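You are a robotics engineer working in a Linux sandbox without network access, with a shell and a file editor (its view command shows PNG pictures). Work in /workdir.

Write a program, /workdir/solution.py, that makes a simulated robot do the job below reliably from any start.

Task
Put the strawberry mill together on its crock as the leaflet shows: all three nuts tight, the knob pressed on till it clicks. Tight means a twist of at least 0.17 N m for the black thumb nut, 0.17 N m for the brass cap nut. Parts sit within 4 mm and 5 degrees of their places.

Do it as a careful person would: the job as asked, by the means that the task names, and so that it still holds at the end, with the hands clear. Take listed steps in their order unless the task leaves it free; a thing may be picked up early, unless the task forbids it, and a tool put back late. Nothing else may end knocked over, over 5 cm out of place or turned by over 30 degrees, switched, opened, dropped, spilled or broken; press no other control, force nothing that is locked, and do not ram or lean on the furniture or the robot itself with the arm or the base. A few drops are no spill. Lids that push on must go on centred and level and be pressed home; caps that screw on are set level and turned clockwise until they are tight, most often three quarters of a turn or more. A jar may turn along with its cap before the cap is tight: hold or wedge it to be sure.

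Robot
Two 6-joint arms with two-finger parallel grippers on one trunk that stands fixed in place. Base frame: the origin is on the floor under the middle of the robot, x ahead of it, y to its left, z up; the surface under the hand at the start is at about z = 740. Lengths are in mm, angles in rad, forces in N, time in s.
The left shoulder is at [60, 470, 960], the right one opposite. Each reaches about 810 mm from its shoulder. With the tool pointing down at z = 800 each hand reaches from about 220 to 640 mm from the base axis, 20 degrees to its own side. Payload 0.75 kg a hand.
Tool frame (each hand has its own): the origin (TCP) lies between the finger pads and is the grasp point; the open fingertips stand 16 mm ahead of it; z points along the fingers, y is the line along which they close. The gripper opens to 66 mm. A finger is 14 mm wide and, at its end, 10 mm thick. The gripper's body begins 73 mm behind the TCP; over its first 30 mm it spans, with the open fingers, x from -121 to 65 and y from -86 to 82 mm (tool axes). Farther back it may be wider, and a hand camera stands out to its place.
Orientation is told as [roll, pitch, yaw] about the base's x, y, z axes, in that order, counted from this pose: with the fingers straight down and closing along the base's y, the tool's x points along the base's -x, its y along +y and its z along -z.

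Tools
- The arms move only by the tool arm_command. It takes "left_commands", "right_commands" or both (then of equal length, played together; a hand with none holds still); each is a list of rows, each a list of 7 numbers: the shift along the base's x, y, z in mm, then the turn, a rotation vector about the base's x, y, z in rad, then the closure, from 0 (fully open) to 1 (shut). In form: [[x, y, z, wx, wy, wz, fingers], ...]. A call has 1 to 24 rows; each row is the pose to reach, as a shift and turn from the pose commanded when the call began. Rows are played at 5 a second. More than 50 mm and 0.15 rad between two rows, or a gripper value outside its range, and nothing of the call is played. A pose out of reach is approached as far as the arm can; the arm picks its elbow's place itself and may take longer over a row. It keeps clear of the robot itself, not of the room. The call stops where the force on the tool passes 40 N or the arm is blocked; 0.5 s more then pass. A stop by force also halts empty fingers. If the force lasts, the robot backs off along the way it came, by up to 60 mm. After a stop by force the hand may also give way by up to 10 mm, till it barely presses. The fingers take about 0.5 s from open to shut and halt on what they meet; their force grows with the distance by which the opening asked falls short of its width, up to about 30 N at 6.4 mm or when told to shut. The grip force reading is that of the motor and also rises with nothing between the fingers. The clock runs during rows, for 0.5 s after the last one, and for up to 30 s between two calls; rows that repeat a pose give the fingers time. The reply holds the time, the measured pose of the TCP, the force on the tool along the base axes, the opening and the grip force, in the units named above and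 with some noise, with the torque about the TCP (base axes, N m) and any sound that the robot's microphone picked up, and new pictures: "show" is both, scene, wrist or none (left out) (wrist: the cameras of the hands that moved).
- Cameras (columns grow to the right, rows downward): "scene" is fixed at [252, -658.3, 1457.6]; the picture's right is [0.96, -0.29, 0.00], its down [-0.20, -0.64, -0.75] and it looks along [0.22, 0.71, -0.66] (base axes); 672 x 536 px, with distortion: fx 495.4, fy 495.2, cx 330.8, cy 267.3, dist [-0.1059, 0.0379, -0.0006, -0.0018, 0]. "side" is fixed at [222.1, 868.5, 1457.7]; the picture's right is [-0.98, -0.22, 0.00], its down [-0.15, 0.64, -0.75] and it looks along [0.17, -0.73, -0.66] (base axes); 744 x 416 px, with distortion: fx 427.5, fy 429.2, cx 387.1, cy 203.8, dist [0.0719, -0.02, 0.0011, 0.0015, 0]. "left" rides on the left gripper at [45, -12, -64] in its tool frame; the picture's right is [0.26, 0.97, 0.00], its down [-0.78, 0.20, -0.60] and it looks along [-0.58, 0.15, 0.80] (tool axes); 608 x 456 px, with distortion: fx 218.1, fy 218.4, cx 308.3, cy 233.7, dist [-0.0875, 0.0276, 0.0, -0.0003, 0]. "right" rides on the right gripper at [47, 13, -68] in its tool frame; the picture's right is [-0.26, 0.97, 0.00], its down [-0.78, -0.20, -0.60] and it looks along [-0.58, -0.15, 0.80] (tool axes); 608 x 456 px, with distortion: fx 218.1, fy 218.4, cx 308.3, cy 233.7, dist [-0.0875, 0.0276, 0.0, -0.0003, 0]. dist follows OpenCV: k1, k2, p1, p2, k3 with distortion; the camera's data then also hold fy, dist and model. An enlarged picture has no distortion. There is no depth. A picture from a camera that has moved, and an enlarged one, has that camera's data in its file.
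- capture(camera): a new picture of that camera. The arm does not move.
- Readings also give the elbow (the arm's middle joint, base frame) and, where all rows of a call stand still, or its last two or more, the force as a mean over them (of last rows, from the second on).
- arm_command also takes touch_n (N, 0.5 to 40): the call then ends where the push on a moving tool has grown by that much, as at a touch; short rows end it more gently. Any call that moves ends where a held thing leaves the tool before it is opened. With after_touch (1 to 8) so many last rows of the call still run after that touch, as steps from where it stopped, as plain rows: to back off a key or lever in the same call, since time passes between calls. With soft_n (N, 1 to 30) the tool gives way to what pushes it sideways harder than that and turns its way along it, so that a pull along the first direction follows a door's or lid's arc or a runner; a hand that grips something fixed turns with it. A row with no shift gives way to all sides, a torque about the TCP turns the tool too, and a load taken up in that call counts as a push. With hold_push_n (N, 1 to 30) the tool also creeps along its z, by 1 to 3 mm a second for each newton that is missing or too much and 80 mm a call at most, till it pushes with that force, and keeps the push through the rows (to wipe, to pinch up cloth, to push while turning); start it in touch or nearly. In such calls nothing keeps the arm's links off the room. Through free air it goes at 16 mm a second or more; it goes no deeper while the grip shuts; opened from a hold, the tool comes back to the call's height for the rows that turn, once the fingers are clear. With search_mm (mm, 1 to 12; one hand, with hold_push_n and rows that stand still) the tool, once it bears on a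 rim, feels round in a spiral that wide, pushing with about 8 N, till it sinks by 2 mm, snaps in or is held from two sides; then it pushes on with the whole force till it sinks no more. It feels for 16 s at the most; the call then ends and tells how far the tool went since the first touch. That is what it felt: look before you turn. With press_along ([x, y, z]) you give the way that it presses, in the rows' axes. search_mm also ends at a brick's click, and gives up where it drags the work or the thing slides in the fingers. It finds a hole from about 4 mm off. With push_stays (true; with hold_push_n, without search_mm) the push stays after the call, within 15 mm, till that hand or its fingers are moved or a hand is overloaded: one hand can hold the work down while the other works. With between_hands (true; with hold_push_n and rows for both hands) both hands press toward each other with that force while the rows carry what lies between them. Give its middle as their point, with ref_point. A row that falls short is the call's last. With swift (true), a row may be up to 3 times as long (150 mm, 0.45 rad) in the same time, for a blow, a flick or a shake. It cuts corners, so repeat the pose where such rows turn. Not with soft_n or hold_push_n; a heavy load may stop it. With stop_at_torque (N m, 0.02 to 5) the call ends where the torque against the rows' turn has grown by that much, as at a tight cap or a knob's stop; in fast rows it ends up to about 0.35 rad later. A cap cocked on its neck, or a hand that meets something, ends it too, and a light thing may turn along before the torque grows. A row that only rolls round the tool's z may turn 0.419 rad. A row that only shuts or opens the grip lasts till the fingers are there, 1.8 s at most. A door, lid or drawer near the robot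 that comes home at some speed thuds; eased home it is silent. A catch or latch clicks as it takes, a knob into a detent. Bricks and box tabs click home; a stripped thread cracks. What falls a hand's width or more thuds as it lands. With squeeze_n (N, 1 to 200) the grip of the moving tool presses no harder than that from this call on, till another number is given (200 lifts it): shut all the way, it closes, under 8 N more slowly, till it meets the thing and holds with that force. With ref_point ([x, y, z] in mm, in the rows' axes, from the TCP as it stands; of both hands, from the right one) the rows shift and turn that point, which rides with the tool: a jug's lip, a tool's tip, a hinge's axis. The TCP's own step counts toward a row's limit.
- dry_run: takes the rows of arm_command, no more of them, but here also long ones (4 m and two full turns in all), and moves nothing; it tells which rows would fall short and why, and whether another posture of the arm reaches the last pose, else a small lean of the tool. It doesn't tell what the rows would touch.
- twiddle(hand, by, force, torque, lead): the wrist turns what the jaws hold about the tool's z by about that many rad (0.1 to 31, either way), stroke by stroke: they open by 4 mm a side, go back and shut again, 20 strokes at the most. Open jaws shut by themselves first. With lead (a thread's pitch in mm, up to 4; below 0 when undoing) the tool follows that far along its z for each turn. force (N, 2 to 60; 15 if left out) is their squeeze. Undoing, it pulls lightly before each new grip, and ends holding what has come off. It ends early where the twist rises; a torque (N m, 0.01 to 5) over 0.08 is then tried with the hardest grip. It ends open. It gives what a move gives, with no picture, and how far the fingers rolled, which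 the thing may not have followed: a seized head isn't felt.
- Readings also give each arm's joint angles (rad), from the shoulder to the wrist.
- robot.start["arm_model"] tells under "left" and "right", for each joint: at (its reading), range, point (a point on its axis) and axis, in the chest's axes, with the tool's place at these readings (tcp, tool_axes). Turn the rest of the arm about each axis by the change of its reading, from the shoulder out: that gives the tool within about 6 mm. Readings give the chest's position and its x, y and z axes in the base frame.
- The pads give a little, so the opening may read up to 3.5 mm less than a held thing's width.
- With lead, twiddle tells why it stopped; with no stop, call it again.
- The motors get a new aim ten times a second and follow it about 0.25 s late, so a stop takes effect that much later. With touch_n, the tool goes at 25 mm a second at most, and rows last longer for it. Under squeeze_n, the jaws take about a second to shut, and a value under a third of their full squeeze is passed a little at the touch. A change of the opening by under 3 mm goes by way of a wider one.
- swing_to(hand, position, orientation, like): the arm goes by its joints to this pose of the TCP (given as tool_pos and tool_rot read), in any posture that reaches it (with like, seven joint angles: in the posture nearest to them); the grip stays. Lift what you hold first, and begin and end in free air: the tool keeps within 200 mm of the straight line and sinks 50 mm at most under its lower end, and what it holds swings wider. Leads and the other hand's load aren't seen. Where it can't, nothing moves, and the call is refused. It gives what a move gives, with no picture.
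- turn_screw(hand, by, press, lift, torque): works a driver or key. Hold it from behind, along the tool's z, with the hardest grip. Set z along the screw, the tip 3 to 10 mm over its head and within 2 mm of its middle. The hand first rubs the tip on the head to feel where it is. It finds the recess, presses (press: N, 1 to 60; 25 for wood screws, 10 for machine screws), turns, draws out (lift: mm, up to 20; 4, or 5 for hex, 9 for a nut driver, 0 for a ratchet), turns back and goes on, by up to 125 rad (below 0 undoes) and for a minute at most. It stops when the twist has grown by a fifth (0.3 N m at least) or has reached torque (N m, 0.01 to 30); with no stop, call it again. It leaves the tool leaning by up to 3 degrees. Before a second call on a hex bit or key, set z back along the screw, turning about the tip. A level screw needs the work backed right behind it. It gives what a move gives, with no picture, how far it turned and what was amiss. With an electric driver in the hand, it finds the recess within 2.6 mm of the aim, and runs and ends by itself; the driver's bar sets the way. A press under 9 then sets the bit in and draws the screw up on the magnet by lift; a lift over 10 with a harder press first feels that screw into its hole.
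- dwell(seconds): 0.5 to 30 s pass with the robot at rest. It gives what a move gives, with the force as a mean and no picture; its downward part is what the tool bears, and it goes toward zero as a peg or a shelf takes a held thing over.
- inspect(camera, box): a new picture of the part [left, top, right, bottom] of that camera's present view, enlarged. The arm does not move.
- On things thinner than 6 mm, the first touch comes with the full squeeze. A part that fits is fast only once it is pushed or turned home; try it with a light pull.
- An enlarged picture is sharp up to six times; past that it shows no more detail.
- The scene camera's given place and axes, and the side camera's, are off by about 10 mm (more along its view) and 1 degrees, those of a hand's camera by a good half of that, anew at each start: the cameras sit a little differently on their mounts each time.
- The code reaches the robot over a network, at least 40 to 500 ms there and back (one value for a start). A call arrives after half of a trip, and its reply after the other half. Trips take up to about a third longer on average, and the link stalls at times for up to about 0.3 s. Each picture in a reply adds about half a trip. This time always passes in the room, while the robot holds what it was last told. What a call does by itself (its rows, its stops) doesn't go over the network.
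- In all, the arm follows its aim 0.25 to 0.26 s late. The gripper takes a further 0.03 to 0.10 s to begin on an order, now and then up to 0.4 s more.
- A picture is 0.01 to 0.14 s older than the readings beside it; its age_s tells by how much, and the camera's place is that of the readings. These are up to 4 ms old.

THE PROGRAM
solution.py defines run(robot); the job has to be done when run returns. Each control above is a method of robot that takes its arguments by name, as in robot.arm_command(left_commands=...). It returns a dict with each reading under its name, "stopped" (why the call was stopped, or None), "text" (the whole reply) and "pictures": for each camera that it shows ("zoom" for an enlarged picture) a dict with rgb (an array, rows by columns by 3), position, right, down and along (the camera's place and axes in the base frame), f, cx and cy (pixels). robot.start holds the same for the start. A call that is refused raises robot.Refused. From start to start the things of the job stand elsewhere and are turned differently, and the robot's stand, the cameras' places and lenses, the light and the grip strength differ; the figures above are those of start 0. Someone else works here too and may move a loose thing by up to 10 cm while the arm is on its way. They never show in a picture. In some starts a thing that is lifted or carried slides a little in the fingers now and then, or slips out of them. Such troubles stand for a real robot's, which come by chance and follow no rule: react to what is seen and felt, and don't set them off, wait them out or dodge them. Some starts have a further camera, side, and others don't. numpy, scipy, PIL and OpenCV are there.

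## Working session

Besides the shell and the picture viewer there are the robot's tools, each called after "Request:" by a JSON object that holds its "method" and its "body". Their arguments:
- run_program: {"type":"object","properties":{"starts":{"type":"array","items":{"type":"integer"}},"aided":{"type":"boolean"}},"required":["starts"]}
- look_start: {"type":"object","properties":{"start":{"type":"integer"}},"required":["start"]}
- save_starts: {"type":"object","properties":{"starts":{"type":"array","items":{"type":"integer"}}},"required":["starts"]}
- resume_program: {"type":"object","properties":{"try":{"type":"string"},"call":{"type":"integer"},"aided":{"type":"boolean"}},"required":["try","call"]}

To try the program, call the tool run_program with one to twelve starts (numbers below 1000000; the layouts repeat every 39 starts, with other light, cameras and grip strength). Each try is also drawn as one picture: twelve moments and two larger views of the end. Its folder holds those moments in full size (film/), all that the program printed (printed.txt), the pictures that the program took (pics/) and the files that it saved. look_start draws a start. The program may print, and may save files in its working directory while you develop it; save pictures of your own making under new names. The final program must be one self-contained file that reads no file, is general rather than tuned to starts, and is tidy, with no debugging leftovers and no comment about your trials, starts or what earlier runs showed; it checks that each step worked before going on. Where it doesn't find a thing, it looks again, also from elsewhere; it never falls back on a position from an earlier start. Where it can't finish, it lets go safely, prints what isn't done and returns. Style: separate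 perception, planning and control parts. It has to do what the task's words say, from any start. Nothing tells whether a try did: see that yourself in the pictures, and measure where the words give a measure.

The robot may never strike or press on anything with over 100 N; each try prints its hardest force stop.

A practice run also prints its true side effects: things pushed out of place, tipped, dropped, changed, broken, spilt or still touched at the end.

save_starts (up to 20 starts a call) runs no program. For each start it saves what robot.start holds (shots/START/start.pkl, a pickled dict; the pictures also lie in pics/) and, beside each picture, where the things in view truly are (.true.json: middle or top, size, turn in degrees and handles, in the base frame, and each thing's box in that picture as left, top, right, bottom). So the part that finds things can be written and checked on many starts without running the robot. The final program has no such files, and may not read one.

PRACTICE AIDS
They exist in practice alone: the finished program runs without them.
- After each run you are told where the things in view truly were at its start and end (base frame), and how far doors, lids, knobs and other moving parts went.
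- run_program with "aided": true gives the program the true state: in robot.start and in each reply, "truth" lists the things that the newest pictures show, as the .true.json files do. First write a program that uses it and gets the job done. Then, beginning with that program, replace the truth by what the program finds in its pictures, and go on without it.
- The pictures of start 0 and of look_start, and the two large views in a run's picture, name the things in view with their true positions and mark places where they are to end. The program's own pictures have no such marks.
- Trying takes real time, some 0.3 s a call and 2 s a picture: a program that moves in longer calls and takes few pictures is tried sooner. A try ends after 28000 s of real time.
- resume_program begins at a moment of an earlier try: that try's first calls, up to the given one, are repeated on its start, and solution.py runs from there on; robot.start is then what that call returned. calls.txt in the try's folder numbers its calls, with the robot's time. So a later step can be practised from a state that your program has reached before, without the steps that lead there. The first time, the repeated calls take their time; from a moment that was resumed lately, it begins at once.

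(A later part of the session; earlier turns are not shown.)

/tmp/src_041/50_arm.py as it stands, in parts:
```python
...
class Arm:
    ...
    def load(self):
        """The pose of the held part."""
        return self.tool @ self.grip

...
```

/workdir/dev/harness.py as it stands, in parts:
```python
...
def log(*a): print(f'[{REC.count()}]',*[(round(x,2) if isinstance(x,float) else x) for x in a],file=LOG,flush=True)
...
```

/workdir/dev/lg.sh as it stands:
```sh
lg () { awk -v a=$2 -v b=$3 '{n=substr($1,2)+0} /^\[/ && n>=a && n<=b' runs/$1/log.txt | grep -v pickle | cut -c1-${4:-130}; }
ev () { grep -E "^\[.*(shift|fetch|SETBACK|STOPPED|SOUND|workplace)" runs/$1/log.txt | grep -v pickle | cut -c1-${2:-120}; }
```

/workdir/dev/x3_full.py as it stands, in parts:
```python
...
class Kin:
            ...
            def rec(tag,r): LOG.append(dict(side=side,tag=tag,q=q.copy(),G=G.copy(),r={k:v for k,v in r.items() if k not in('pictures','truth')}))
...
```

Request:
{"method": "run_program", "body": {"starts": [27,42,44,22,39,40,50,60,54,64,48,51], "aided": true}}

```text
start 27: the program ran to its end; ended at 1843 s after 985 calls; force stops 0; side effects: none; picture: runs/045_start27/film.png
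truly, at the start (base frame, mm): stoneware crock middle [396.0, -44.0, 795.0], turned 143.0 degrees; mill hopper middle [511.0, 340.0, 775.0], turned -77.0 degrees; sieve disc middle [357.0, 365.0, 754.0], turned 89.0 degrees; mill paddle middle [316.0, 240.0, 778.0], turned -111.0 degrees; red bridge bar middle [455.0, -255.0, 759.0], turned 0.0 degrees; mill crank middle [620.0, -81.0, 753.0], turned 83.0 degrees; black thumb nut middle [465.0, -210.0, 751.0], turned 64.0 degrees; black thumb nut middle [429.0, -371.0, 751.0], turned 56.0 degrees; brass cap nut middle [577.0, -374.0, 752.0], turned -20.0 degrees; red crank knob middle [426.0, -468.0, 757.0], turned 32.0 degrees; yellow crank tray middle [455.0, -305.0, 748.0], turned -90.0 degrees; yellow hopper tray middle [441.0, 309.0, 749.0], turned -91.0 degrees
truly, at the end (base frame, mm): stoneware crock middle [337.0, -101.0, 795.0], turned 162.0 degrees; mill hopper middle [339.0, -101.0, 831.0], turned 162.0 degrees; sieve disc middle [338.0, -102.0, 813.0], turned -54.0 degrees; mill paddle middle [338.0, -101.0, 840.0], turned 164.0 degrees; red bridge bar middle [338.0, -101.0, 852.0], turned -17.0 degrees; mill crank middle [311.0, -92.0, 870.0], turned 160.0 degrees; black thumb nut middle [257.0, -75.0, 862.0], turned -60.0 degrees; black thumb nut middle [421.0, -127.0, 862.0], turned 128.0 degrees; brass cap nut middle [337.0, -101.0, 874.0], turned 163.0 degrees; red crank knob middle [284.0, -82.0, 881.0], turned -111.0 degrees; yellow hopper tray middle [441.0, 309.0, 749.0], turned -91.0 degrees; yellow crank tray middle [455.0, -305.0, 748.0], turned -90.0 degrees
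undone [] 1842.8

start 42: the program ran to its end; ended at 1710 s after 890 calls; force stops 0; side effects: none; picture: runs/045_start42/film.png
truly, at the start (base frame, mm): stoneware crock middle [402.0, -48.0, 795.0], turned 46.0 degrees; mill hopper middle [502.0, 350.0, 775.0], turned -91.0 degrees; sieve disc middle [348.0, 408.0, 754.0], turned 89.0 degrees; mill paddle middle [444.0, 152.0, 773.0], turned 88.0 degrees; red bridge bar middle [455.0, -255.0, 759.0], turned 0.0 degrees; mill crank middle [473.0, -213.0, 764.0], turned 1.0 degrees; black thumb nut middle [498.0, -462.0, 747.0], turned 139.0 degrees; black thumb nut middle [324.0, -240.0, 751.0], turned 155.0 degrees; brass cap nut middle [639.0, -236.0, 748.0], turned 140.0 degrees; red crank knob middle [642.0, -453.0, 757.0], turned -43.0 degrees; yellow crank tray middle [455.0, -305.0, 748.0], turned -90.0 degrees; yellow hopper tray middle [432.0, 352.0, 749.0], turned -91.0 degrees
truly, at the end (base frame, mm): stoneware crock middle [326.0, -92.0, 795.0], turned -15.0 degrees; mill hopper middle [324.0, -90.0, 831.0], turned 165.0 degrees; sieve disc middle [324.0, -90.0, 813.0], turned -85.0 degrees; mill paddle middle [324.0, -90.0, 840.0], turned 170.0 degrees; red bridge bar middle [324.0, -90.0, 852.0], turned -15.0 degrees; mill crank middle [297.0, -83.0, 870.0], turned 165.0 degrees; black thumb nut middle [407.0, -113.0, 862.0], turned -173.0 degrees; black thumb nut middle [241.0, -68.0, 862.0], turned -5.0 degrees; brass cap nut middle [323.0, -90.0, 874.0], turned 109.0 degrees; red crank knob middle [269.0, -76.0, 881.0], turned 179.0 degrees; yellow hopper tray middle [432.0, 352.0, 749.0], turned -91.0 degrees; yellow crank tray middle [455.0, -305.0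, 748.0], turned -90.0 degrees
undone [] 1709.4

start 44: the program ran to its end; ended at 1876 s after 986 calls; force stops 0; side effects: none; picture: runs/045_start44/film.png
truly, at the start (base frame, mm): stoneware crock middle [421.0, 132.0, 795.0], turned 130.0 degrees; mill hopper middle [523.0, 465.0, 775.0], turned -101.0 degrees; sieve disc middle [381.0, 548.0, 754.0], turned 79.0 degrees; mill paddle middle [324.0, 443.0, 777.0], turned -125.0 degrees; red bridge bar middle [458.0, -166.0, 759.0], turned 1.0 degrees; mill crank middle [566.0, -295.0, 769.0], turned 36.0 degrees; black thumb nut middle [426.0, -46.0, 747.0], turned -4.0 degrees; black thumb nut middle [516.0, -318.0, 751.0], turned 8.0 degrees; brass cap nut middle [314.0, -366.0, 748.0], turned -17.0 degrees; red crank knob middle [319.0, -63.0, 757.0], turned 91.0 degrees; yellow crank tray middle [459.0, -216.0, 748.0], turned -90.0 degrees
truly, at the end (base frame, mm): stoneware crock middle [362.0, 202.0, 795.0], turned 129.0 degrees; mill hopper middle [360.0, 204.0, 831.0], turned -52.0 degrees; sieve disc middle [361.0, 204.0, 813.0], turned 31.0 degrees; mill paddle middle [361.0, 204.0, 840.0], turned 71.0 degrees; red bridge bar middle [360.0, 204.0, 852.0], turned 129.0 degrees; mill crank middle [343.0, 226.0, 869.0], turned 129.0 degrees; black thumb nut middle [307.0, 271.0, 862.0], turned -160.0 degrees; black thumb nut middle [414.0, 136.0, 862.0], turned -41.0 degrees; brass cap nut middle [360.0, 205.0, 874.0], turned -24.0 degrees; red crank knob middle [324.0, 249.0, 881.0], turned -56.0 degrees; yellow hopper tray middle [454.0, 478.0, 749.0], turned -101.0 degrees; yellow crank tray middle [459.0, -216.0, 748.0], turned -90.0 degrees
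undone [] 1875.4

start 22: the program ran to its end; ended at 1598 s after 984 calls; force stops 0; side effects: none; picture: runs/045_start22/film.png
truly, at the start (base frame, mm): stoneware crock middle [458.0, 56.0, 795.0], turned -56.0 degrees; mill hopper middle [526.0, 429.0, 775.0], turned -85.0 degrees; sieve disc middle [367.0, 472.0, 754.0], turned 95.0 degrees; mill paddle middle [376.0, 360.0, 777.0], turned -85.0 degrees; red bridge bar middle [441.0, -173.0, 759.0], turned -4.0 degrees; mill crank middle [408.0, -253.0, 763.0], turned 108.0 degrees; black thumb nut middle [506.0, -234.0, 751.0], turned 128.0 degrees; black thumb nut middle [394.0, -403.0, 747.0], turned -118.0 degrees; brass cap nut middle [554.0, -129.0, 752.0], turned -2.0 degrees; red crank knob middle [471.0, -394.0, 757.0], turned 16.0 degrees; yellow crank tray middle [437.0, -223.0, 748.0], turned -94.0 degrees; yellow hopper tray middle [456.0, 424.0, 749.0], turned -85.0 degrees
truly, at the end (base frame, mm): stoneware crock middle [338.0, 181.0, 795.0], turned -57.0 degrees; mill hopper middle [336.0, 183.0, 831.0], turned -57.0 degrees; sieve disc middle [337.0, 183.0, 813.0], turned 37.0 degrees; mill paddle middle [336.0, 183.0, 840.0], turned 125.0 degrees; red bridge bar middle [336.0, 183.0, 852.0], turned 123.0 degrees; mill crank middle [321.0, 207.0, 870.0], turned 123.0 degrees; black thumb nut middle [289.0, 255.0, 862.0], turned 30.0 degrees; brass cap nut middle [336.0, 184.0, 874.0], turned 33.0 degrees; red crank knob middle [305.0, 231.0, 881.0], turned -126.0 degrees; yellow hopper tray middle [456.0, 424.0, 749.0], turned -85.0 degrees; yellow crank tray middle [437.0, -223.0, 748.0], turned -94.0 degrees
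A setback on the way to the nut: the nut is not where it was.
undone [] 1598.4

start 39: the program ran to its end; ended at 1712 s after 1050 calls; force stops 0; side effects: none; picture: runs/045_start39/film.png
truly, at the start (base frame, mm): stoneware crock middle [507.0, 45.0, 795.0], turned 165.0 degrees; mill hopper middle [552.0, 467.0, 775.0], turned -95.0 degrees; sieve disc middle [369.0, 451.0, 754.0], turned 96.0 degrees; mill paddle middle [322.0, 53.0, 773.0], turned -3.0 degrees; red bridge bar middle [434.0, -213.0, 759.0], turned -1.0 degrees; mill crank middle [425.0, -318.0, 757.0], turned -93.0 degrees; black thumb nut middle [345.0, -103.0, 747.0], turned -62.0 degrees; black thumb nut middle [404.0, -167.0, 751.0], turned 153.0 degrees; brass cap nut middle [337.0, -21.0, 748.0], turned 6.0 degrees; red crank knob middle [462.0, -93.0, 757.0], turned -96.0 degrees; yellow hopper tray middle [459.0, 405.0, 749.0], turned -84.0 degrees; yellow crank tray middle [433.0, -263.0, 748.0], turned -91.0 degrees
truly, at the end (base frame, mm): stoneware crock middle [419.0, 193.0, 795.0], turned -166.0 degrees; mill hopper middle [416.0, 193.0, 831.0], turned -167.0 degrees; sieve disc middle [416.0, 193.0, 813.0], turned 28.0 degrees; mill paddle middle [416.0, 192.0, 840.0], turned 134.0 degrees; red bridge bar middle [416.0, 192.0, 852.0], turned -166.0 degrees; mill crank middle [388.0, 184.0, 869.0], turned -165.0 degrees; black thumb nut middle [500.0, 213.0, 862.0], turned 128.0 degrees; black thumb nut middle [333.0, 173.0, 862.0], turned 78.0 degrees; brass cap nut middle [415.0, 192.0, 874.0], turned -130.0 degrees; red crank knob middle [360.0, 177.0, 881.0], turned 138.0 degrees; yellow hopper tray middle [459.0, 405.0, 749.0],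 turned -84.0 degrees; yellow crank tray middle [433.0, -263.0, 748.0], turned -91.0 degrees
undone [] 1712.0

start 40: the program ran to its end; ended at 2201 s after 1324 calls; force stops 0; side effects: none; picture: runs/045_start40/film.png
truly, at the start (base frame, mm): stoneware crock middle [573.0, 48.0, 795.0], turned -13.0 degrees; mill hopper middle [579.0, 278.0, 775.0], turned -178.0 degrees; sieve disc middle [407.0, 312.0, 754.0], turned -94.0 degrees; mill paddle middle [375.0, -37.0, 773.0], turned 12.0 degrees; red bridge bar middle [505.0, -255.0, 759.0], turned 0.0 degrees; mill crank middle [545.0, -158.0, 761.0], turned -117.0 degrees; black thumb nut middle [361.0, -203.0, 751.0], turned 86.0 degrees; black thumb nut middle [357.0, -462.0, 747.0], turned -163.0 degrees; brass cap nut middle [626.0, -144.0, 748.0], turned 124.0 degrees; red crank knob middle [447.0, -463.0, 757.0], turned -23.0 degrees; yellow crank tray middle [505.0, -305.0, 748.0], turned -90.0 degrees; yellow hopper tray middle [498.0, 319.0, 749.0], turned -84.0 degrees
truly, at the end (base frame, mm): stoneware crock middle [379.0, -93.0, 795.0], turned -27.0 degrees; mill hopper middle [382.0, -94.0, 831.0], turned 153.0 degrees; sieve disc middle [381.0, -93.0, 813.0], turned 96.0 degrees; mill paddle middle [380.0, -93.0, 840.0], turned -20.0 degrees; red bridge bar middle [380.0, -93.0, 852.0], turned -27.0 degrees; mill crank middle [355.0, -81.0, 870.0], turned 156.0 degrees; black thumb nut middle [458.0, -133.0, 862.0], turned -95.0 degrees; black thumb nut middle [305.0, -54.0, 862.0], turned -23.0 degrees; brass cap nut middle [380.0, -92.0, 874.0], turned 154.0 degrees; red crank knob middle [328.0, -70.0, 881.0], turned 149.0 degrees; yellow hopper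 tray middle [498.0, 319.0, 749.0], turned -84.0 degrees; yellow crank tray middle [505.0, -305.0, 748.0], turned -90.0 degrees
A setback on the way to the crank: the crank does not sit right.
undone [] 2201.1

start 50: the program ran to its end; ended at 1927 s after 1008 calls; force stops 0; side effects: none; picture: runs/045_start50/film.png
truly, at the start (base frame, mm): stoneware crock middle [505.0, 27.0, 795.0], turned 89.0 degrees; mill hopper middle [589.0, 425.0, 775.0], turned -73.0 degrees; sieve disc middle [403.0, 467.0, 754.0], turned 95.0 degrees; mill paddle middle [413.0, 355.0, 777.0], turned -85.0 degrees; red bridge bar middle [507.0, -209.0, 759.0], turned -5.0 degrees; mill crank middle [634.0, -59.0, 753.0], turned 128.0 degrees; black thumb nut middle [518.0, -277.0, 751.0], turned 130.0 degrees; black thumb nut middle [440.0, -151.0, 751.0], turned 18.0 degrees; brass cap nut middle [464.0, -271.0, 752.0], turned 80.0 degrees; red crank knob middle [339.0, -3.0, 757.0], turned 179.0 degrees; yellow crank tray middle [503.0, -259.0, 748.0], turned -95.0 degrees; yellow hopper tray middle [493.0, 420.0, 749.0], turned -85.0 degrees
truly, at the end (base frame, mm): stoneware crock middle [381.0, 202.0, 795.0], turned 110.0 degrees; mill hopper middle [379.0, 204.0, 831.0], turned -70.0 degrees; sieve disc middle [379.0, 205.0, 813.0], turned 26.0 degrees; mill paddle middle [379.0, 205.0, 840.0], turned -70.0 degrees; red bridge bar middle [379.0, 205.0, 852.0], turned -70.0 degrees; mill crank middle [370.0, 232.0, 870.0], turned 109.0 degrees; black thumb nut middle [350.0, 285.0, 862.0], turned 4.0 degrees; black thumb nut middle [408.0, 123.0, 862.0], turned -164.0 degrees; brass cap nut middle [379.0, 206.0, 874.0], turned -39.0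 degrees; red crank knob middle [360.0, 259.0, 881.0], turned 32.0 degrees; yellow hopper tray middle [491.0, 421.0, 749.0], turned -85.0 degrees; yellow crank tray middle [503.0, -259.0, 748.0], turned -95.0 degrees
A setback on the way to the bar: the fingers do not get to the bar.
undone [] 1926.7

start 60: the program ran to its end; ended at 1821 s after 1006 calls; force stops 0; side effects: none; picture: runs/045_start60/film.png
truly, at the start (base frame, mm): stoneware crock middle [374.0, 60.0, 795.0], turned 94.0 degrees; mill hopper middle [530.0, 477.0, 775.0], turned -76.0 degrees; sieve disc middle [555.0, 143.0, 750.0], turned -30.0 degrees; mill paddle middle [430.0, 243.0, 773.0], turned -168.0 degrees; red bridge bar middle [455.0, -155.0, 759.0], turned 0.0 degrees; mill crank middle [432.0, -383.0, 753.0], turned 170.0 degrees; black thumb nut middle [423.0, -271.0, 751.0], turned -152.0 degrees; black thumb nut middle [265.0, -161.0, 747.0], turned 21.0 degrees; brass cap nut middle [590.0, -111.0, 752.0], turned -105.0 degrees; red crank knob middle [359.0, -364.0, 757.0], turned -49.0 degrees; yellow crank tray middle [455.0, -205.0, 748.0], turned -90.0 degrees; yellow hopper tray middle [462.0, 460.0, 749.0], turned -76.0 degrees
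truly, at the end (base frame, mm): stoneware crock middle [329.0, 102.0, 795.0], turned 10.0 degrees; mill hopper middle [328.0, 102.0, 831.0], turned -170.0 degrees; sieve disc middle [329.0, 103.0, 813.0], turned -54.0 degrees; mill paddle middle [328.0, 102.0, 840.0], turned 134.0 degrees; red bridge bar middle [328.0, 103.0, 852.0], turned 10.0 degrees; mill crank middle [300.0, 98.0, 869.0], turned -171.0 degrees; black thumb nut middle [243.0, 88.0, 862.0], turned 7.0 degrees; black thumb nut middle [412.0, 116.0, 862.0], turned -177.0 degrees; brass cap nut middle [327.0, 102.0, 874.0], turned 75.0 degrees; red crank knob middle [271.0, 93.0, 881.0], turned 120.0 degrees; yellow hopper tray middle [462.0, 460.0, 749.0], turned -76.0 degrees; yellow crank tray middle [455.0, -205.0, 748.0], turned -90.0 degrees
A setback on the way to the hopper: the hopper does not sit right.
undone [] 1821.0

start 54: the program ran to its end; ended at 1782 s after 1092 calls; force stops 0; side effects: none; picture: runs/045_start54/film.png
truly, at the start (base frame, mm): stoneware crock middle [365.0, -41.0, 795.0], turned 174.0 degrees; mill hopper middle [554.0, 282.0, 775.0], turned 73.0 degrees; sieve disc middle [387.0, 393.0, 754.0], turned -6.0 degrees; mill paddle middle [372.0, 115.0, 773.0], turned -139.0 degrees; red bridge bar middle [434.0, -230.0, 759.0], turned -2.0 degrees; mill crank middle [611.0, -236.0, 762.0], turned 124.0 degrees; black thumb nut middle [605.0, -102.0, 747.0], turned 104.0 degrees; black thumb nut middle [471.0, -444.0, 747.0], turned 173.0 degrees; brass cap nut middle [334.0, -343.0, 752.0], turned 34.0 degrees; red crank knob middle [421.0, -185.0, 761.0], turned -161.0 degrees; yellow crank tray middle [432.0, -280.0, 748.0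], turned -92.0 degrees; yellow hopper tray middle [455.0, 325.0, 749.0], turned -90.0 degrees
truly, at the end (base frame, mm): stoneware crock middle [330.0, -80.0, 795.0], turned 160.0 degrees; mill hopper middle [327.0, -80.0, 831.0], turned -20.0 degrees; sieve disc middle [328.0, -80.0, 813.0], turned 28.0 degrees; mill paddle middle [328.0, -80.0, 840.0], turned 41.0 degrees; red bridge bar middle [328.0, -79.0, 852.0], turned -20.0 degrees; mill crank middle [301.0, -69.0, 869.0], turned 158.0 degrees; black thumb nut middle [246.0, -51.0, 862.0], turned 66.0 degrees; black thumb nut middle [408.0, -109.0, 862.0], turned -15.0 degrees; brass cap nut middle [327.0, -79.0, 874.0], turned -85.0 degrees; red crank knob middle [275.0, -58.0, 881.0], turned 66.0 degrees; yellow hopper tray middle [455.0, 325.0, 749.0], turned -90.0 degrees; yellow crank tray middle [432.0, -280.0, 748.0], turned -92.0 degrees
A setback on the way to the cap: the crank does not turn along with its cap.
undone [] 1781.7

start 64: the program ran to its end; ended at 1511 s after 930 calls; force stops 0; side effects: none; picture: runs/045_start64/film.png
truly, at the start (base frame, mm): stoneware crock middle [559.0, -9.0, 795.0], turned -8.0 degrees; mill hopper middle [574.0, 315.0, 775.0], turned -88.0 degrees; sieve disc middle [393.0, 380.0, 754.0], turned 110.0 degrees; mill paddle middle [367.0, 90.0, 773.0], turned 171.0 degrees; red bridge bar middle [505.0, -255.0, 759.0], turned 0.0 degrees; mill crank middle [410.0, -437.0, 764.0], turned 72.0 degrees; black thumb nut middle [559.0, -152.0, 747.0], turned 157.0 degrees; black thumb nut middle [322.0, -268.0, 747.0], turned -171.0 degrees; brass cap nut middle [407.0, -97.0, 748.0], turned -139.0 degrees; red crank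 knob middle [444.0, -155.0, 757.0], turned 63.0 degrees; yellow hopper tray middle [504.0, 313.0, 749.0], turned -88.0 degrees; yellow crank tray middle [505.0, -305.0, 748.0], turned -90.0 degrees
truly, at the end (base frame, mm): stoneware crock middle [374.0, -105.0, 795.0], turned -20.0 degrees; mill hopper middle [376.0, -106.0, 831.0], turned 160.0 degrees; sieve disc middle [375.0, -107.0, 813.0], turned -53.0 degrees; mill paddle middle [374.0, -107.0, 840.0], turned -82.0 degrees; red bridge bar middle [375.0, -106.0, 852.0], turned -20.0 degrees; mill crank middle [348.0, -96.0, 869.0], turned 158.0 degrees; black thumb nut middle [295.0, -77.0, 862.0], turned -133.0 degrees; black thumb nut middle [456.0, -136.0, 862.0], turned 7.0 degrees; brass cap nut middle [373.0, -106.0, 874.0], turned 71.0 degrees; red crank knob middle [321.0, -85.0, 881.0], turned 175.0 degrees; yellow hopper tray middle [504.0, 313.0, 749.0], turned -88.0 degrees; yellow crank tray middle [505.0, -305.0, 748.0], turned -90.0 degrees
A setback on the way to the nut: the nut sits askew in the fingers.
undone [] 1510.5

start 48: the program ran to its end; ended at 1740 s after 1061 calls; force stops 0; side effects: none; picture: runs/045_start48/film.png
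truly, at the start (base frame, mm): stoneware crock middle [424.0, 68.0, 795.0], turned 160.0 degrees; mill hopper middle [562.0, 348.0, 775.0], turned 91.0 degrees; sieve disc middle [414.0, 425.0, 754.0], turned 93.0 degrees; mill paddle middle [628.0, 45.0, 773.0], turned 17.0 degrees; red bridge bar middle [482.0, -241.0, 759.0], turned 5.0 degrees; mill crank middle [412.0, -446.0, 753.0], turned 6.0 degrees; black thumb nut middle [593.0, -296.0, 751.0], turned 27.0 degrees; black thumb nut middle [340.0, -67.0, 747.0], turned -16.0 degrees; brass cap nut middle [582.0, -187.0, 752.0], turned 62.0 degrees; red crank knob middle [429.0, -369.0, 761.0], turned 9.0 degrees; yellow hopper tray middle [502.0, 375.0, 749.0], turned -87.0 degrees; yellow crank tray middle [487.0, -290.0, 748.0], turned -85.0 degrees
truly, at the end (base frame, mm): stoneware crock middle [373.0, 156.0, 795.0], turned -171.0 degrees; mill hopper middle [371.0, 156.0, 831.0], turned 9.0 degrees; sieve disc middle [372.0, 157.0, 813.0], turned 11.0 degrees; mill paddle middle [371.0, 157.0, 840.0], turned -167.0 degrees; red bridge bar middle [370.0, 157.0, 852.0], turned -171.0 degrees; mill crank middle [343.0, 152.0, 870.0], turned -171.0 degrees; black thumb nut middle [456.0, 170.0, 862.0], turned 121.0 degrees; black thumb nut middle [286.0, 143.0, 862.0], turned 139.0 degrees; brass cap nut middle [370.0, 156.0, 874.0], turned -177.0 degrees; red crank knob middle [315.0, 147.0, 881.0], turned -139.0 degrees; yellow hopper tray middle [502.0, 375.0, 749.0], turned -87.0 degrees; yellow crank tray middle [487.0, -290.0, 748.0], turned -85.0 degrees
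A setback on the way to the hopper: the crock is not where it was.
undone [] 1739.7

start 51: the program ran to its end; ended at 2383 s after 1135 calls; force stops 0; side effects: none; picture: runs/045_start51/film.png
truly, at the start (base frame, mm): stoneware crock middle [369.0, 162.0, 795.0], turned -92.0 degrees; mill hopper middle [519.0, 471.0, 775.0], turned -84.0 degrees; sieve disc middle [561.0, 79.0, 750.0], turned -144.0 degrees; mill paddle middle [346.0, 424.0, 778.0], turned 35.0 degrees; red bridge bar middle [455.0, -155.0, 759.0], turned 0.0 degrees; mill crank middle [470.0, -336.0, 764.0], turned -104.0 degrees; black thumb nut middle [355.0, -360.0, 747.0], turned -88.0 degrees; black thumb nut middle [575.0, -111.0, 751.0], turned 60.0 degrees; brass cap nut middle [275.0, -94.0, 748.0], turned -98.0 degrees; red crank knob middle [425.0, -58.0, 757.0], turned 88.0 degrees; yellow crank tray middle [455.0, -205.0, 748.0], turned -90.0 degrees; mill leaflet middle [755.0, 72.0, 873.0], turned -88.0 degrees
truly, at the end (base frame, mm): stoneware crock middle [350.0, 180.0, 795.0], turned -61.0 degrees; mill hopper middle [348.0, 181.0, 831.0], turned -61.0 degrees; sieve disc middle [349.0, 180.0, 813.0], turned 111.0 degrees; mill paddle middle [349.0, 180.0, 840.0], turned 2.0 degrees; red bridge bar middle [349.0, 180.0, 852.0], turned 119.0 degrees; mill crank middle [335.0, 205.0, 869.0], turned 118.0 degrees; black thumb nut middle [306.0, 256.0, 862.0], turned 142.0 degrees; black thumb nut middle [391.0, 106.0, 862.0], turned 144.0 degrees; brass cap nut middle [348.0, 181.0, 874.0], turned -5.0 degrees; red crank knob middle [322.0, 231.0, 881.0], turned -34.0 degrees; yellow hopper tray middle [449.0, 463.0, 749.0], turned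 -84.0 degrees; yellow crank tray middle [455.0, -205.0, 748.0], turned -90.0 degrees
undone [] 2382.5
```

```bash
cd /workdir; cp -r src /tmp/src_045; cat > dev/o1.py <<'EOF'
import pickle,sys,glob,re,numpy as np
for run in sorted(glob.glob(f'runs/{sys.argv[1]}_*')):
    R=pickle.load(open(run+'/rec.pkl','rb')); ck=[(int(m[1]),m[2]) for m in re.finditer(r'\[(\d+)\] checkpoint (\w+)',open(run+'/log.txt').read())]
    out=[]
    for c,tag in ck[1:]:
        for i in range(c,0,-1):
            T={t['name']:t for t in R[i][2].get('truth',[])}
            if 'stoneware crock' in T and 'mill hopper' in T: break
        C,H=T['stoneware crock'],T['mill hopper']; y=np.radians(C['yaw']); d=np.subtract(H['centre'],C['centre'])[:2]
        out.append('%s %4.1f %4.1f %2d'%(tag,d@(np.cos(y),np.sin(y)),d@(-np.sin(y),np.cos(y)),(H['yaw']-C['yaw']+90)%180-90))
    print(run[-2:],' | '.join(out))
EOF
python dev/o1.py 045; python dev/o1.py 041
```

```text
22 hop  0.6  0.8  0 | sie  0.6  0.8  0 | pad  0.6  0.8  0 | bar -0.3  1.4  0 | nut  1.4  0.3  0 | sec -1.9 -1.1  0 | cra -1.9 -1.1  0 | cap -2.8 -0.6  0 | kno -2.8 -0.6  0
27 hop  1.2 -0.7  0 | sie  1.2 -0.7  0 | pad  1.2 -0.7  0 | bar  1.2 -0.7  0 | nut  1.2 -0.7  0 | sec -1.2  0.7  0 | cra -1.2  0.7  0 | cap -1.9 -0.6  0 | kno -1.9 -0.6  0
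39 hop -0.7  1.2  0 | sie -0.7  1.2  0 | pad -0.7  1.2  0 | bar -0.7  1.2  0 | nut  1.9 -0.5 -1 | sec  1.9 -0.5  0 | cra  1.9 -0.5  0 | cap  2.9 -0.7 -1 | kno  2.9 -0.7 -1
40 hop -1.0 -0.2  0 | sie -1.0 -0.2  0 | pad -0.2  1.0  0 | bar -0.2  1.0  0 | nut -0.9  1.8  0 | sec  2.2  0.0  0 | cra  2.2  0.0  0 | cap  3.1  0.5  0 | kno  3.1  0.5  0
42 hop  0.2 -1.0 -1 | sie  0.2 -1.0 -1 | pad  0.2 -1.0 -1 | bar  0.2 -1.0  0 | nut -2.2  0.5  0 | sec -2.6 -1.7  0 | cra -2.6 -1.7  0 | cap -2.4  1.4  0 | kno -2.4  1.4  0
44 hop  0.6  0.8  0 | sie  0.6  0.8  0 | pad  0.6  0.8  0 | bar  0.6  0.8  0 | nut  1.4  0.1  0 | sec  1.4  0.1 -1 | cra  1.4  0.1 -1 | cap  2.8  0.3 -1 | kno  2.8  0.3 -1
48 hop  0.0  0.0  1 | sie  1.0 -0.1  0 | pad  1.0 -0.1  0 | bar  1.0 -0.1  0 | nut  3.1  0.4  0 | sec  2.0 -0.3 -1 | cra  2.0 -0.3 -1 | cap  2.0 -0.3  0 | kno  2.0 -0.3  0
50 hop  0.3  0.9  0 | sie  0.3  0.9  0 | pad  0.3  0.9  0 | bar  0.3  0.9  0 | nut  2.2  0.4  0 | sec  2.2  0.3  0 | cra  2.2  0.3  0 | cap  2.6  1.2  0 | kno  2.6  1.2  0
51 hop -1.4 -0.4  0 | sie -1.4 -0.4  0 | pad -1.4 -0.4  0 | bar -0.5 -0.9  0 | nut -2.7 -0.7  0 | sec -1.4 -0.4  0 | cra -1.4 -0.4  0 | cap -1.8 -1.3  0 | kno -1.8 -1.3  0
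54 hop  0.3 -1.0  0 | sie -1.0 -0.3  0 | pad -1.2  0.7  0 | bar -1.2  0.7  0 | nut  0.0  0.0 -1 | sec  1.9  0.7 -1 | cra  1.9  0.7 -1 | cap  2.8  1.0  0 | kno  2.8  1.0  0
60 hop -0.2 -1.0  0 | sie -0.2 -1.0  0 | pad -0.2 -1.0  0 | bar -2.2 -0.5  0 | nut -1.1 -0.8  0 | sec -2.0  0.3 -1 | cra -2.0  0.3 -1 | cap -1.0  0.2  0 | kno -1.0  0.2  0
64 hop  0.0  0.0  0 | sie -0.6 -1.3  0 | pad  0.0  0.0  0 | bar  0.0  0.0  0 | nut  1.9  0.7  0 | sec  1.3 -0.6  0 | cra  1.3 -0.6  0 | cap  2.2 -0.3  0 | kno  2.2 -0.3  0
16 hop  0.0  0.0  0 | sie  0.0  0.0  0 | pad  0.0  0.0  0 | bar  0.0  0.0  0 | nut  1.2 -0.7 -1 | sec  0.0  0.0 -1 | cra  0.0  0.0 -1 | cap -1.2  0.7  0 | kno -1.2  0.7  0
22 
23 hop  1.1  0.9 -1 | sie  1.1  0.9 -1 | pad  1.1  0.9 -1 | bar  1.1  0.9 -1 | nut -1.8  1.3  0 | sec -2.0 -0.0  0 | cra -2.0 -0.0  0 | cap -2.0 -0.0  0 | kno -2.0 -0.0  0
24 hop  0.0  0.0 -1 | sie  0.0  0.0 -1 | pad  0.0  0.0  0 | bar  0.0  0.0  0 | nut  0.0  0.0 -1 | sec -0.9 -0.3  0 | cra -1.9 -0.7  0 | cap  2.5 -1.2  0 | kno  2.5 -1.2  0
25 hop  0.3 -1.0  0 | sie  0.3 -1.0  0 | pad  1.0  0.3  0 | bar  1.0  0.3  0 | nut  1.9  0.6 -1 | sec  2.2 -0.3  0 | cra  1.9  0.6  0 | cap  1.9  0.6  0 | kno  1.9  0.6  0
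26 hop  2.0 -0.4  0 | sie  2.0 -0.4  0 | pad  2.0 -0.4  0 | bar  2.0 -0.4  0 | nut  2.1  0.7  0 | sec  2.0 -0.3  0 | cra  2.0 -0.3  0 | cap  3.0 -0.5  0 | kno  3.0 -0.5  0
27 hop  2.2 -0.4  0 | sie  1.9  0.6  1 | pad  1.9  0.6  1 | bar  1.9  0.6  1 | nut -1.2  0.7  0
39 hop  1.2  0.7  0 | sie  1.9 -0.5  0 | pad  1.9 -0.5  0 | bar  1.9 -0.5  1 | nut  1.6 -1.5  0 | sec  2.2  0.5  0 | cra  2.2  0.5  0 | cap  2.2  0.5  0 | kno  2.2  0.5  0
42 hop -1.9 -0.5  0 | sie -1.9 -0.5  0 | pad -1.9 -0.5  0
44 hop -0.6 -0.8  0 | sie -2.1 -0.9  0 | pad -2.1 -0.9  0 | bar -1.3 -1.5  0
46 hop -0.2 -1.0  0 | sie -0.2 -1.0  0 | pad -0.2 -1.0  0 | bar  0.7 -1.2  0 | nut  1.2  0.7  0 | sec  2.1  0.6  0 | cra  1.2  0.8  0 | cap  2.0 -0.3  0 | kno  2.0 -0.3  0
53 hop  0.6  1.3  0 | sie  0.6  1.3  0 | pad  0.6  1.3  0 | bar  0.6  1.3  0 | nut -1.8 -0.8  0 | sec  2.2 -0.3  0 | cra  2.2 -0.3  0 | cap  2.5 -1.2  0 | kno  2.5 -1.2  0
```

```bash
cd /workdir; source dev/lg.sh; for s in 40 50 60 54 64 51; do echo "== $s"; grep -E "^\[.*(shift|fetch|SETBACK|STOPPED|SOUND|nudge [a-z]|checkpoint)" runs/045_start$s/log.txt | grep -v "torque" | cut -c1-64 | tr '\n' ';' ; echo; done
```

```text
== 40
[207] checkpoint map t 384.9 cpu 66 MB 262 21:45;[249] fetch hopper left 0.91 24.0 27.8 27.8;[289] checkpoint hop t 497.0 cpu 74 MB 262 21:46;[302] fetch sieve left 1.24 24.0 33 33;[354] checkpoint sie t 583.0 cpu 80 MB 262 21:48;[387] shift paddle right 0.08 [ 400. -370.  744.];[433] fetch paddle right 0.07 0.0 34 34;[491] checkpoint pad t 762.9 cpu 108 MB 262 21:51;[496] fetch bar right 0.15 0.0 48 48;[535] checkpoint bar t 822.0 cpu 114 MB 262 21:53;[540] nudge nut right 0.42 16.0 [ 11.57 -13.79   0.  ];[553] nudge nut right 0.42 16.0 [  9.   -15.59   0.  ];[568] shift nut right 1.6 [ 400. -370.  744.];[594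] fetch nut right 0.13 0.0 47 47;[724] checkpoint nut t 1163.9 cpu 137 MB 262 21:59;[729] fetch second nut right 0.25 0.0 47 47;[884] checkpoint sec t 1506.5 cpu 143 MB 262 22:07;[930] shift crank right 3.45 [ 400. -370.  744.];[951] fetch crank right 0.15 0.0 42.2 42.2;[999] SETBACK crank the crank does not sit right ;[1005] fetch crank right 0.22 12.0 42.2 42.2;[1046] checkpoint cra t 1748.0 cpu 190 MB 262 22:12;[1046] shift cap right 1.01 [ 400. -370.  744.];[1070] fetch cap right 0.1 0.0 45 45;[1276] checkpoint cap t 2140.0 cpu 203 MB 262 22:21;[1276] fetch knob right 0.1 0.0 44 44;[1318] SOUND heard: snap;[1322] checkpoint kno t 2192.8 cpu 206 MB 262 22:22;
== 50
[75] checkpoint map t 191.7 cpu 43 MB 252 21:40;[102] fetch hopper left 0.11 0.0 27.8 27.8;[134] checkpoint hop t 284.2 cpu 48 MB 252 21:42;[134] fetch sieve left 0.14 0.0 33 33;[181] checkpoint sie t 344.7 cpu 52 MB 252 21:43;[181] fetch paddle left 0.08 0.0 34 34;[223] checkpoint pad t 401.0 cpu 58 MB 252 21:44;[223] shift bar right 0.39 [370. -40. 740.];[238] SETBACK bar the fingers do not get to the bar ;[241] shift bar right 0.79 [370. -40. 740.];[268] fetch bar left 0.87 12.0 34 48;[316] checkpoint bar t 541.3 cpu 66 MB 252 21:47;[316] shift nut right 3.13 [340.  40. 740.];[338] fetch nut left 0.08 0.0 47 47;[494] checkpoint nut t 940.4 cpu 78 MB 252 21:56;[494] shift second nut right 0.24 [340.  40. 740.];[518] fetch second nut left 0.07 0.0 47 47;[659] checkpoint sec t 1286.0 cpu 88 MB 252 22:03;[663] shift crank right 4.89 [400. -20. 740.];[686] fetch crank left 0.52 0.0 42.2 42.2;[727] checkpoint cra t 1403.5 cpu 112 MB 252 22:05;[727] shift cap right 0.32 [340.  40. 740.];[747] fetch cap left 0.08 0.0 45 45;[961] checkpoint cap t 1857.8 cpu 126 MB 255 22:15;[961] fetch knob left 0.09 0.0 44 44;[1003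] SOUND heard: snap;[1007] checkpoint kno t 1921.8 cpu 129 MB 255 22:16;
== 60
[75] checkpoint map t 192.9 cpu 48 MB 264 21:41;[109] fetch hopper left 0.08 0.0 27.8 27.8;[156] SETBACK hopper the hopper does not sit right ;[159] fetch hopper left 0.07 0.0 27.8 27.8;[195] checkpoint hop t 359.4 cpu 57 MB 264 21:44;[195] fetch sieve left 0.17 12.0 33 33;[249] checkpoint sie t 427.2 cpu 63 MB 264 21:45;[249] fetch paddle left 0.07 0.0 34 34;[298] checkpoint pad t 487.9 cpu 67 MB 264 21:47;[298] fetch bar right 1.63 24.0 48 48;[341] checkpoint bar t 550.2 cpu 71 MB 264 21:48;[341] shift nut right 0.3 [280. -50. 740.];[366] fetch nut left 0.23 0.0 47 47;[518] checkpoint nut t 940.3 cpu 80 MB 264 21:56;[518] shift second nut right 0.35 [280. -50. 740.];[541] fetch second nut left 0.23 0.0 47 47;[658] checkpoint sec t 1219.1 cpu 90 MB 264 22:02;[662] fetch crank right 0.97 12.0 42.2 42.2;[706] checkpoint cra t 1282.0 cpu 96 MB 264 22:03;[706] shift cap right 5.06 [280. -50. 740.];[734] fetch cap left 0.23 0.0 45 45;[935] checkpoint cap t 1715.3 cpu 113 MB 264 22:13;[935] shift knob right 0.28 [280. -50. 740.];[955] fetch knob left 0.25 0.0 44 44;[1001] SOUND heard: snap;[1005] checkpoint kno t 1816.8 cpu 119 MB 264 22:15;
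== 54
[116] checkpoint map t 249.5 cpu 56 MB 278 21:43;[134] fetch hopper left 0.21 12.0 27.8 27.8;[181] checkpoint hop t 335.6 cpu 61 MB 278 21:44;[181] fetch sieve left 0.74 12.0 33 33;[231] checkpoint sie t 393.5 cpu 66 MB 278 21:45;[231] fetch paddle left 0.72 24.0 34 34;[274] checkpoint pad t 444.9 cpu 75 MB 278 21:47;[274] fetch bar right 0.26 0.0 40 48;[321] checkpoint bar t 503.6 cpu 79 MB 278 21:48;[321] fetch nut right 0.1 0.0 47 47;[453] checkpoint nut t 763.8 cpu 84 MB 278 21:54;[453] shift second nut right 1.09 [ 360. -460.  740.];[475] fetch second nut right 0.2 0.0 47 47;[614] checkpoint sec t 1062.6 cpu 92 MB 278 22:00;[618] shift crank right 3.5 [ 400. -350.  744.];[637] fetch crank right 0.07 0.0 42.2 42.2;[680] checkpoint cra t 1151.5 cpu 110 MB 278 22:02;[680] fetch cap right 0.18 0.0 45 45;[915] SETBACK cap the crank does not turn along with its cap ;[1021] checkpoint cap t 1687.6 cpu 130 MB 278 22:15;[1021] shift knob right 1.29 [ 320. -320.  744.];[1044] fetch knob right 0.15 0.0 44 44;[1086] SOUND heard: snap;[1090] checkpoint kno t 1773.6 cpu 138 MB 278 22:16;
== 64
[75] checkpoint map t 173.9 cpu 42 MB 251 21:40;[75] shift knob right 0.12 [ 400. -350.  744.];[96] shift cap right 0.1 [ 460. -360.  744.];[143] fetch hopper left 0.63 24.0 27.8 27.8;[192] checkpoint hop t 325.8 cpu 51 MB 251 21:43;[192] fetch sieve left 1.09 24.0 33 33;[245] checkpoint sie t 387.4 cpu 56 MB 251 21:44;[245] fetch paddle right 0.68 24.0 34 34;[292] checkpoint pad t 450.1 cpu 66 MB 251 21:45;[292] fetch bar right 0.16 0.0 48 48;[340] checkpoint bar t 505.9 cpu 70 MB 251 21:46;[340] fetch nut right 0.16 0.0 47 47;[366] SETBACK nut the nut sits askew in the fingers ;[387] fetch nut right 0.07 0.0 47 47;[514] checkpoint nut t 779.2 cpu 78 MB 251 21:52;[514] fetch second nut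 right 1.4 0.0 47 47;[653] checkpoint sec t 1043.5 cpu 85 MB 251 21:59;[657] fetch crank right 0.34 -12.0 42.2 42.2;[696] checkpoint cra t 1091.7 cpu 90 MB 253 21:59;[696] fetch cap right 0.08 0.0 45 45;[888] checkpoint cap t 1455.6 cpu 103 MB 257 22:09;[888] fetch knob right 0.07 0.0 44 44;[924] SOUND heard: snap;[928] checkpoint kno t 1502.6 cpu 106 MB 257 22:10;
== 51
[118] checkpoint map t 309.1 cpu 56 MB 262 21:42;[146] fetch hopper left 0.14 0.0 27.8 27.8;[191] checkpoint hop t 435.0 cpu 64 MB 262 21:44;[198] fetch sieve left 0.77 24.0 33 33;[235] checkpoint sie t 514.5 cpu 72 MB 262 21:46;[242] fetch paddle left 0.14 0.0 34 34;[281] checkpoint pad t 592.3 cpu 81 MB 262 21:47;[288] shift bar right 0.49 [360. -20. 740.];[312] fetch bar left 0.38 12.0 48 48;[356] checkpoint bar t 729.8 cpu 89 MB 262 21:49;[363] shift nut right 0.23 [280.   0. 740.];[383] fetch nut left 0.07 0.0 47 47;[513] checkpoint nut t 1081.2 cpu 100 MB 262 21:56;[520] shift second nut right 0.89 [280.   0. 740.];[543] fetch second nut left 0.07 0.0 47 47;[695] checkpoint sec t 1502.3 cpu 112 MB 262 22:04;[743] shift crank right 0.41 [280. -30. 740.];[765] fetch crank left 0.25 0.0 42.2 42.2;[823] checkpoint cra t 1749.3 cpu 136 MB 262 22:08;[823] shift cap right 0.16 [280.   0. 740.];[843] fetch cap left 0.07 0.0 45 45;[1059] checkpoint cap t 2248.4 cpu 150 MB 262 22:19;[1059] shift knob right 0.13 [280.   0. 740.];[1084] fetch knob left 0.07 0.0 44 44;[1130] SOUND heard: snap;[1134] checkpoint kno t 2377.6 cpu 156 MB 262 22:21;
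```

```bash
cd /workdir; ls; ls src dev | head -100; wc -l src/*.py; cat dev/lg.sh; cat dev/build.sh
```

```text
__pycache__
dev
pics
runs
shots
solution.py
src
start0
view
dev:
b1.py
b2.py
b3.py
b4.py
b5.py
b6.py
build.sh
c1.py
c2.py
cal.pkl
cal0.pkl
cal10.pkl
d0.py
d1.py
d2.py
d3.py
d4.py
e1.py
e10.py
e11.py
e12.py
e13.py
e14.py
e15.py
e16.py
e2.py
e3.py
e4.py
e5.py
e6.py
e7.py
e8.py
e9.py
f1.py
f2.py
f3.py
f4.py
f5.py
f6.py
fr1.py
fr2.py
fr3.py
fr4.py
fr5.py
fr6.py
fr7.py
fr8.py
g1.py
g2.py
g3.py
g4.py
geo.py
h1.py
harness.py
help.py
hop.pkl
k1.py
k2.py
l2.py
l3.py
lay.py
lg.sh
lib.py
m.py
main.py
mont.py
mv.py
o1.py
off.py
ortho.py
p1.py
p2.py
p3.py
p4.py
picks.py
plan.py
q.py
q2.py
q3.py
r1.py
rec.py
s1.py
s2.py
showlog.py
t1.py
t2.py
t3.py
t4.py
tr2.py
trays.py
truth.py
tw1.py
tw2.py
v.sh
worlds.py
x1.py
x2.py
x3_full.py
x4.py
   121 src/00_head.py
   187 src/10_shape.py
   173 src/15_parts.py
   352 src/20_fit.py
   135 src/25_map.py
   123 src/30_kinematics.py
    91 src/32_calibrate.py
   503 src/40_plan.py
   259 src/50_arm.py
   265 src/60_skills.py
   173 src/70_scout.py
   301 src/80_fitting.py
   189 src/85_fastening.py
    91 src/90_job.py
  2963 total
lg () { awk -v a=$2 -v b=$3 '{n=substr($1,2)+0} /^\[/ && n>=a && n<=b' runs/$1/log.txt | grep -v pickle | cut -c1-${4:-130}; }
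ev () { grep -E "^\[.*(shift|fetch|SETBACK|STOPPED|SOUND|workplace)" runs/$1/log.txt | grep -v pickle | cut -c1-${2:-120}; }
#!/bin/bash
# build.sh [dev driver ...]: without drivers, the final program (lines marked #dev are left out)
cd /workdir
if [ $# = 0 ]; then cat src/*.py | grep -v '#dev$' > solution.py; else cat src/*.py "$@" > solution.py; fi
python -m py_compile solution.py && wc -l solution.py
```

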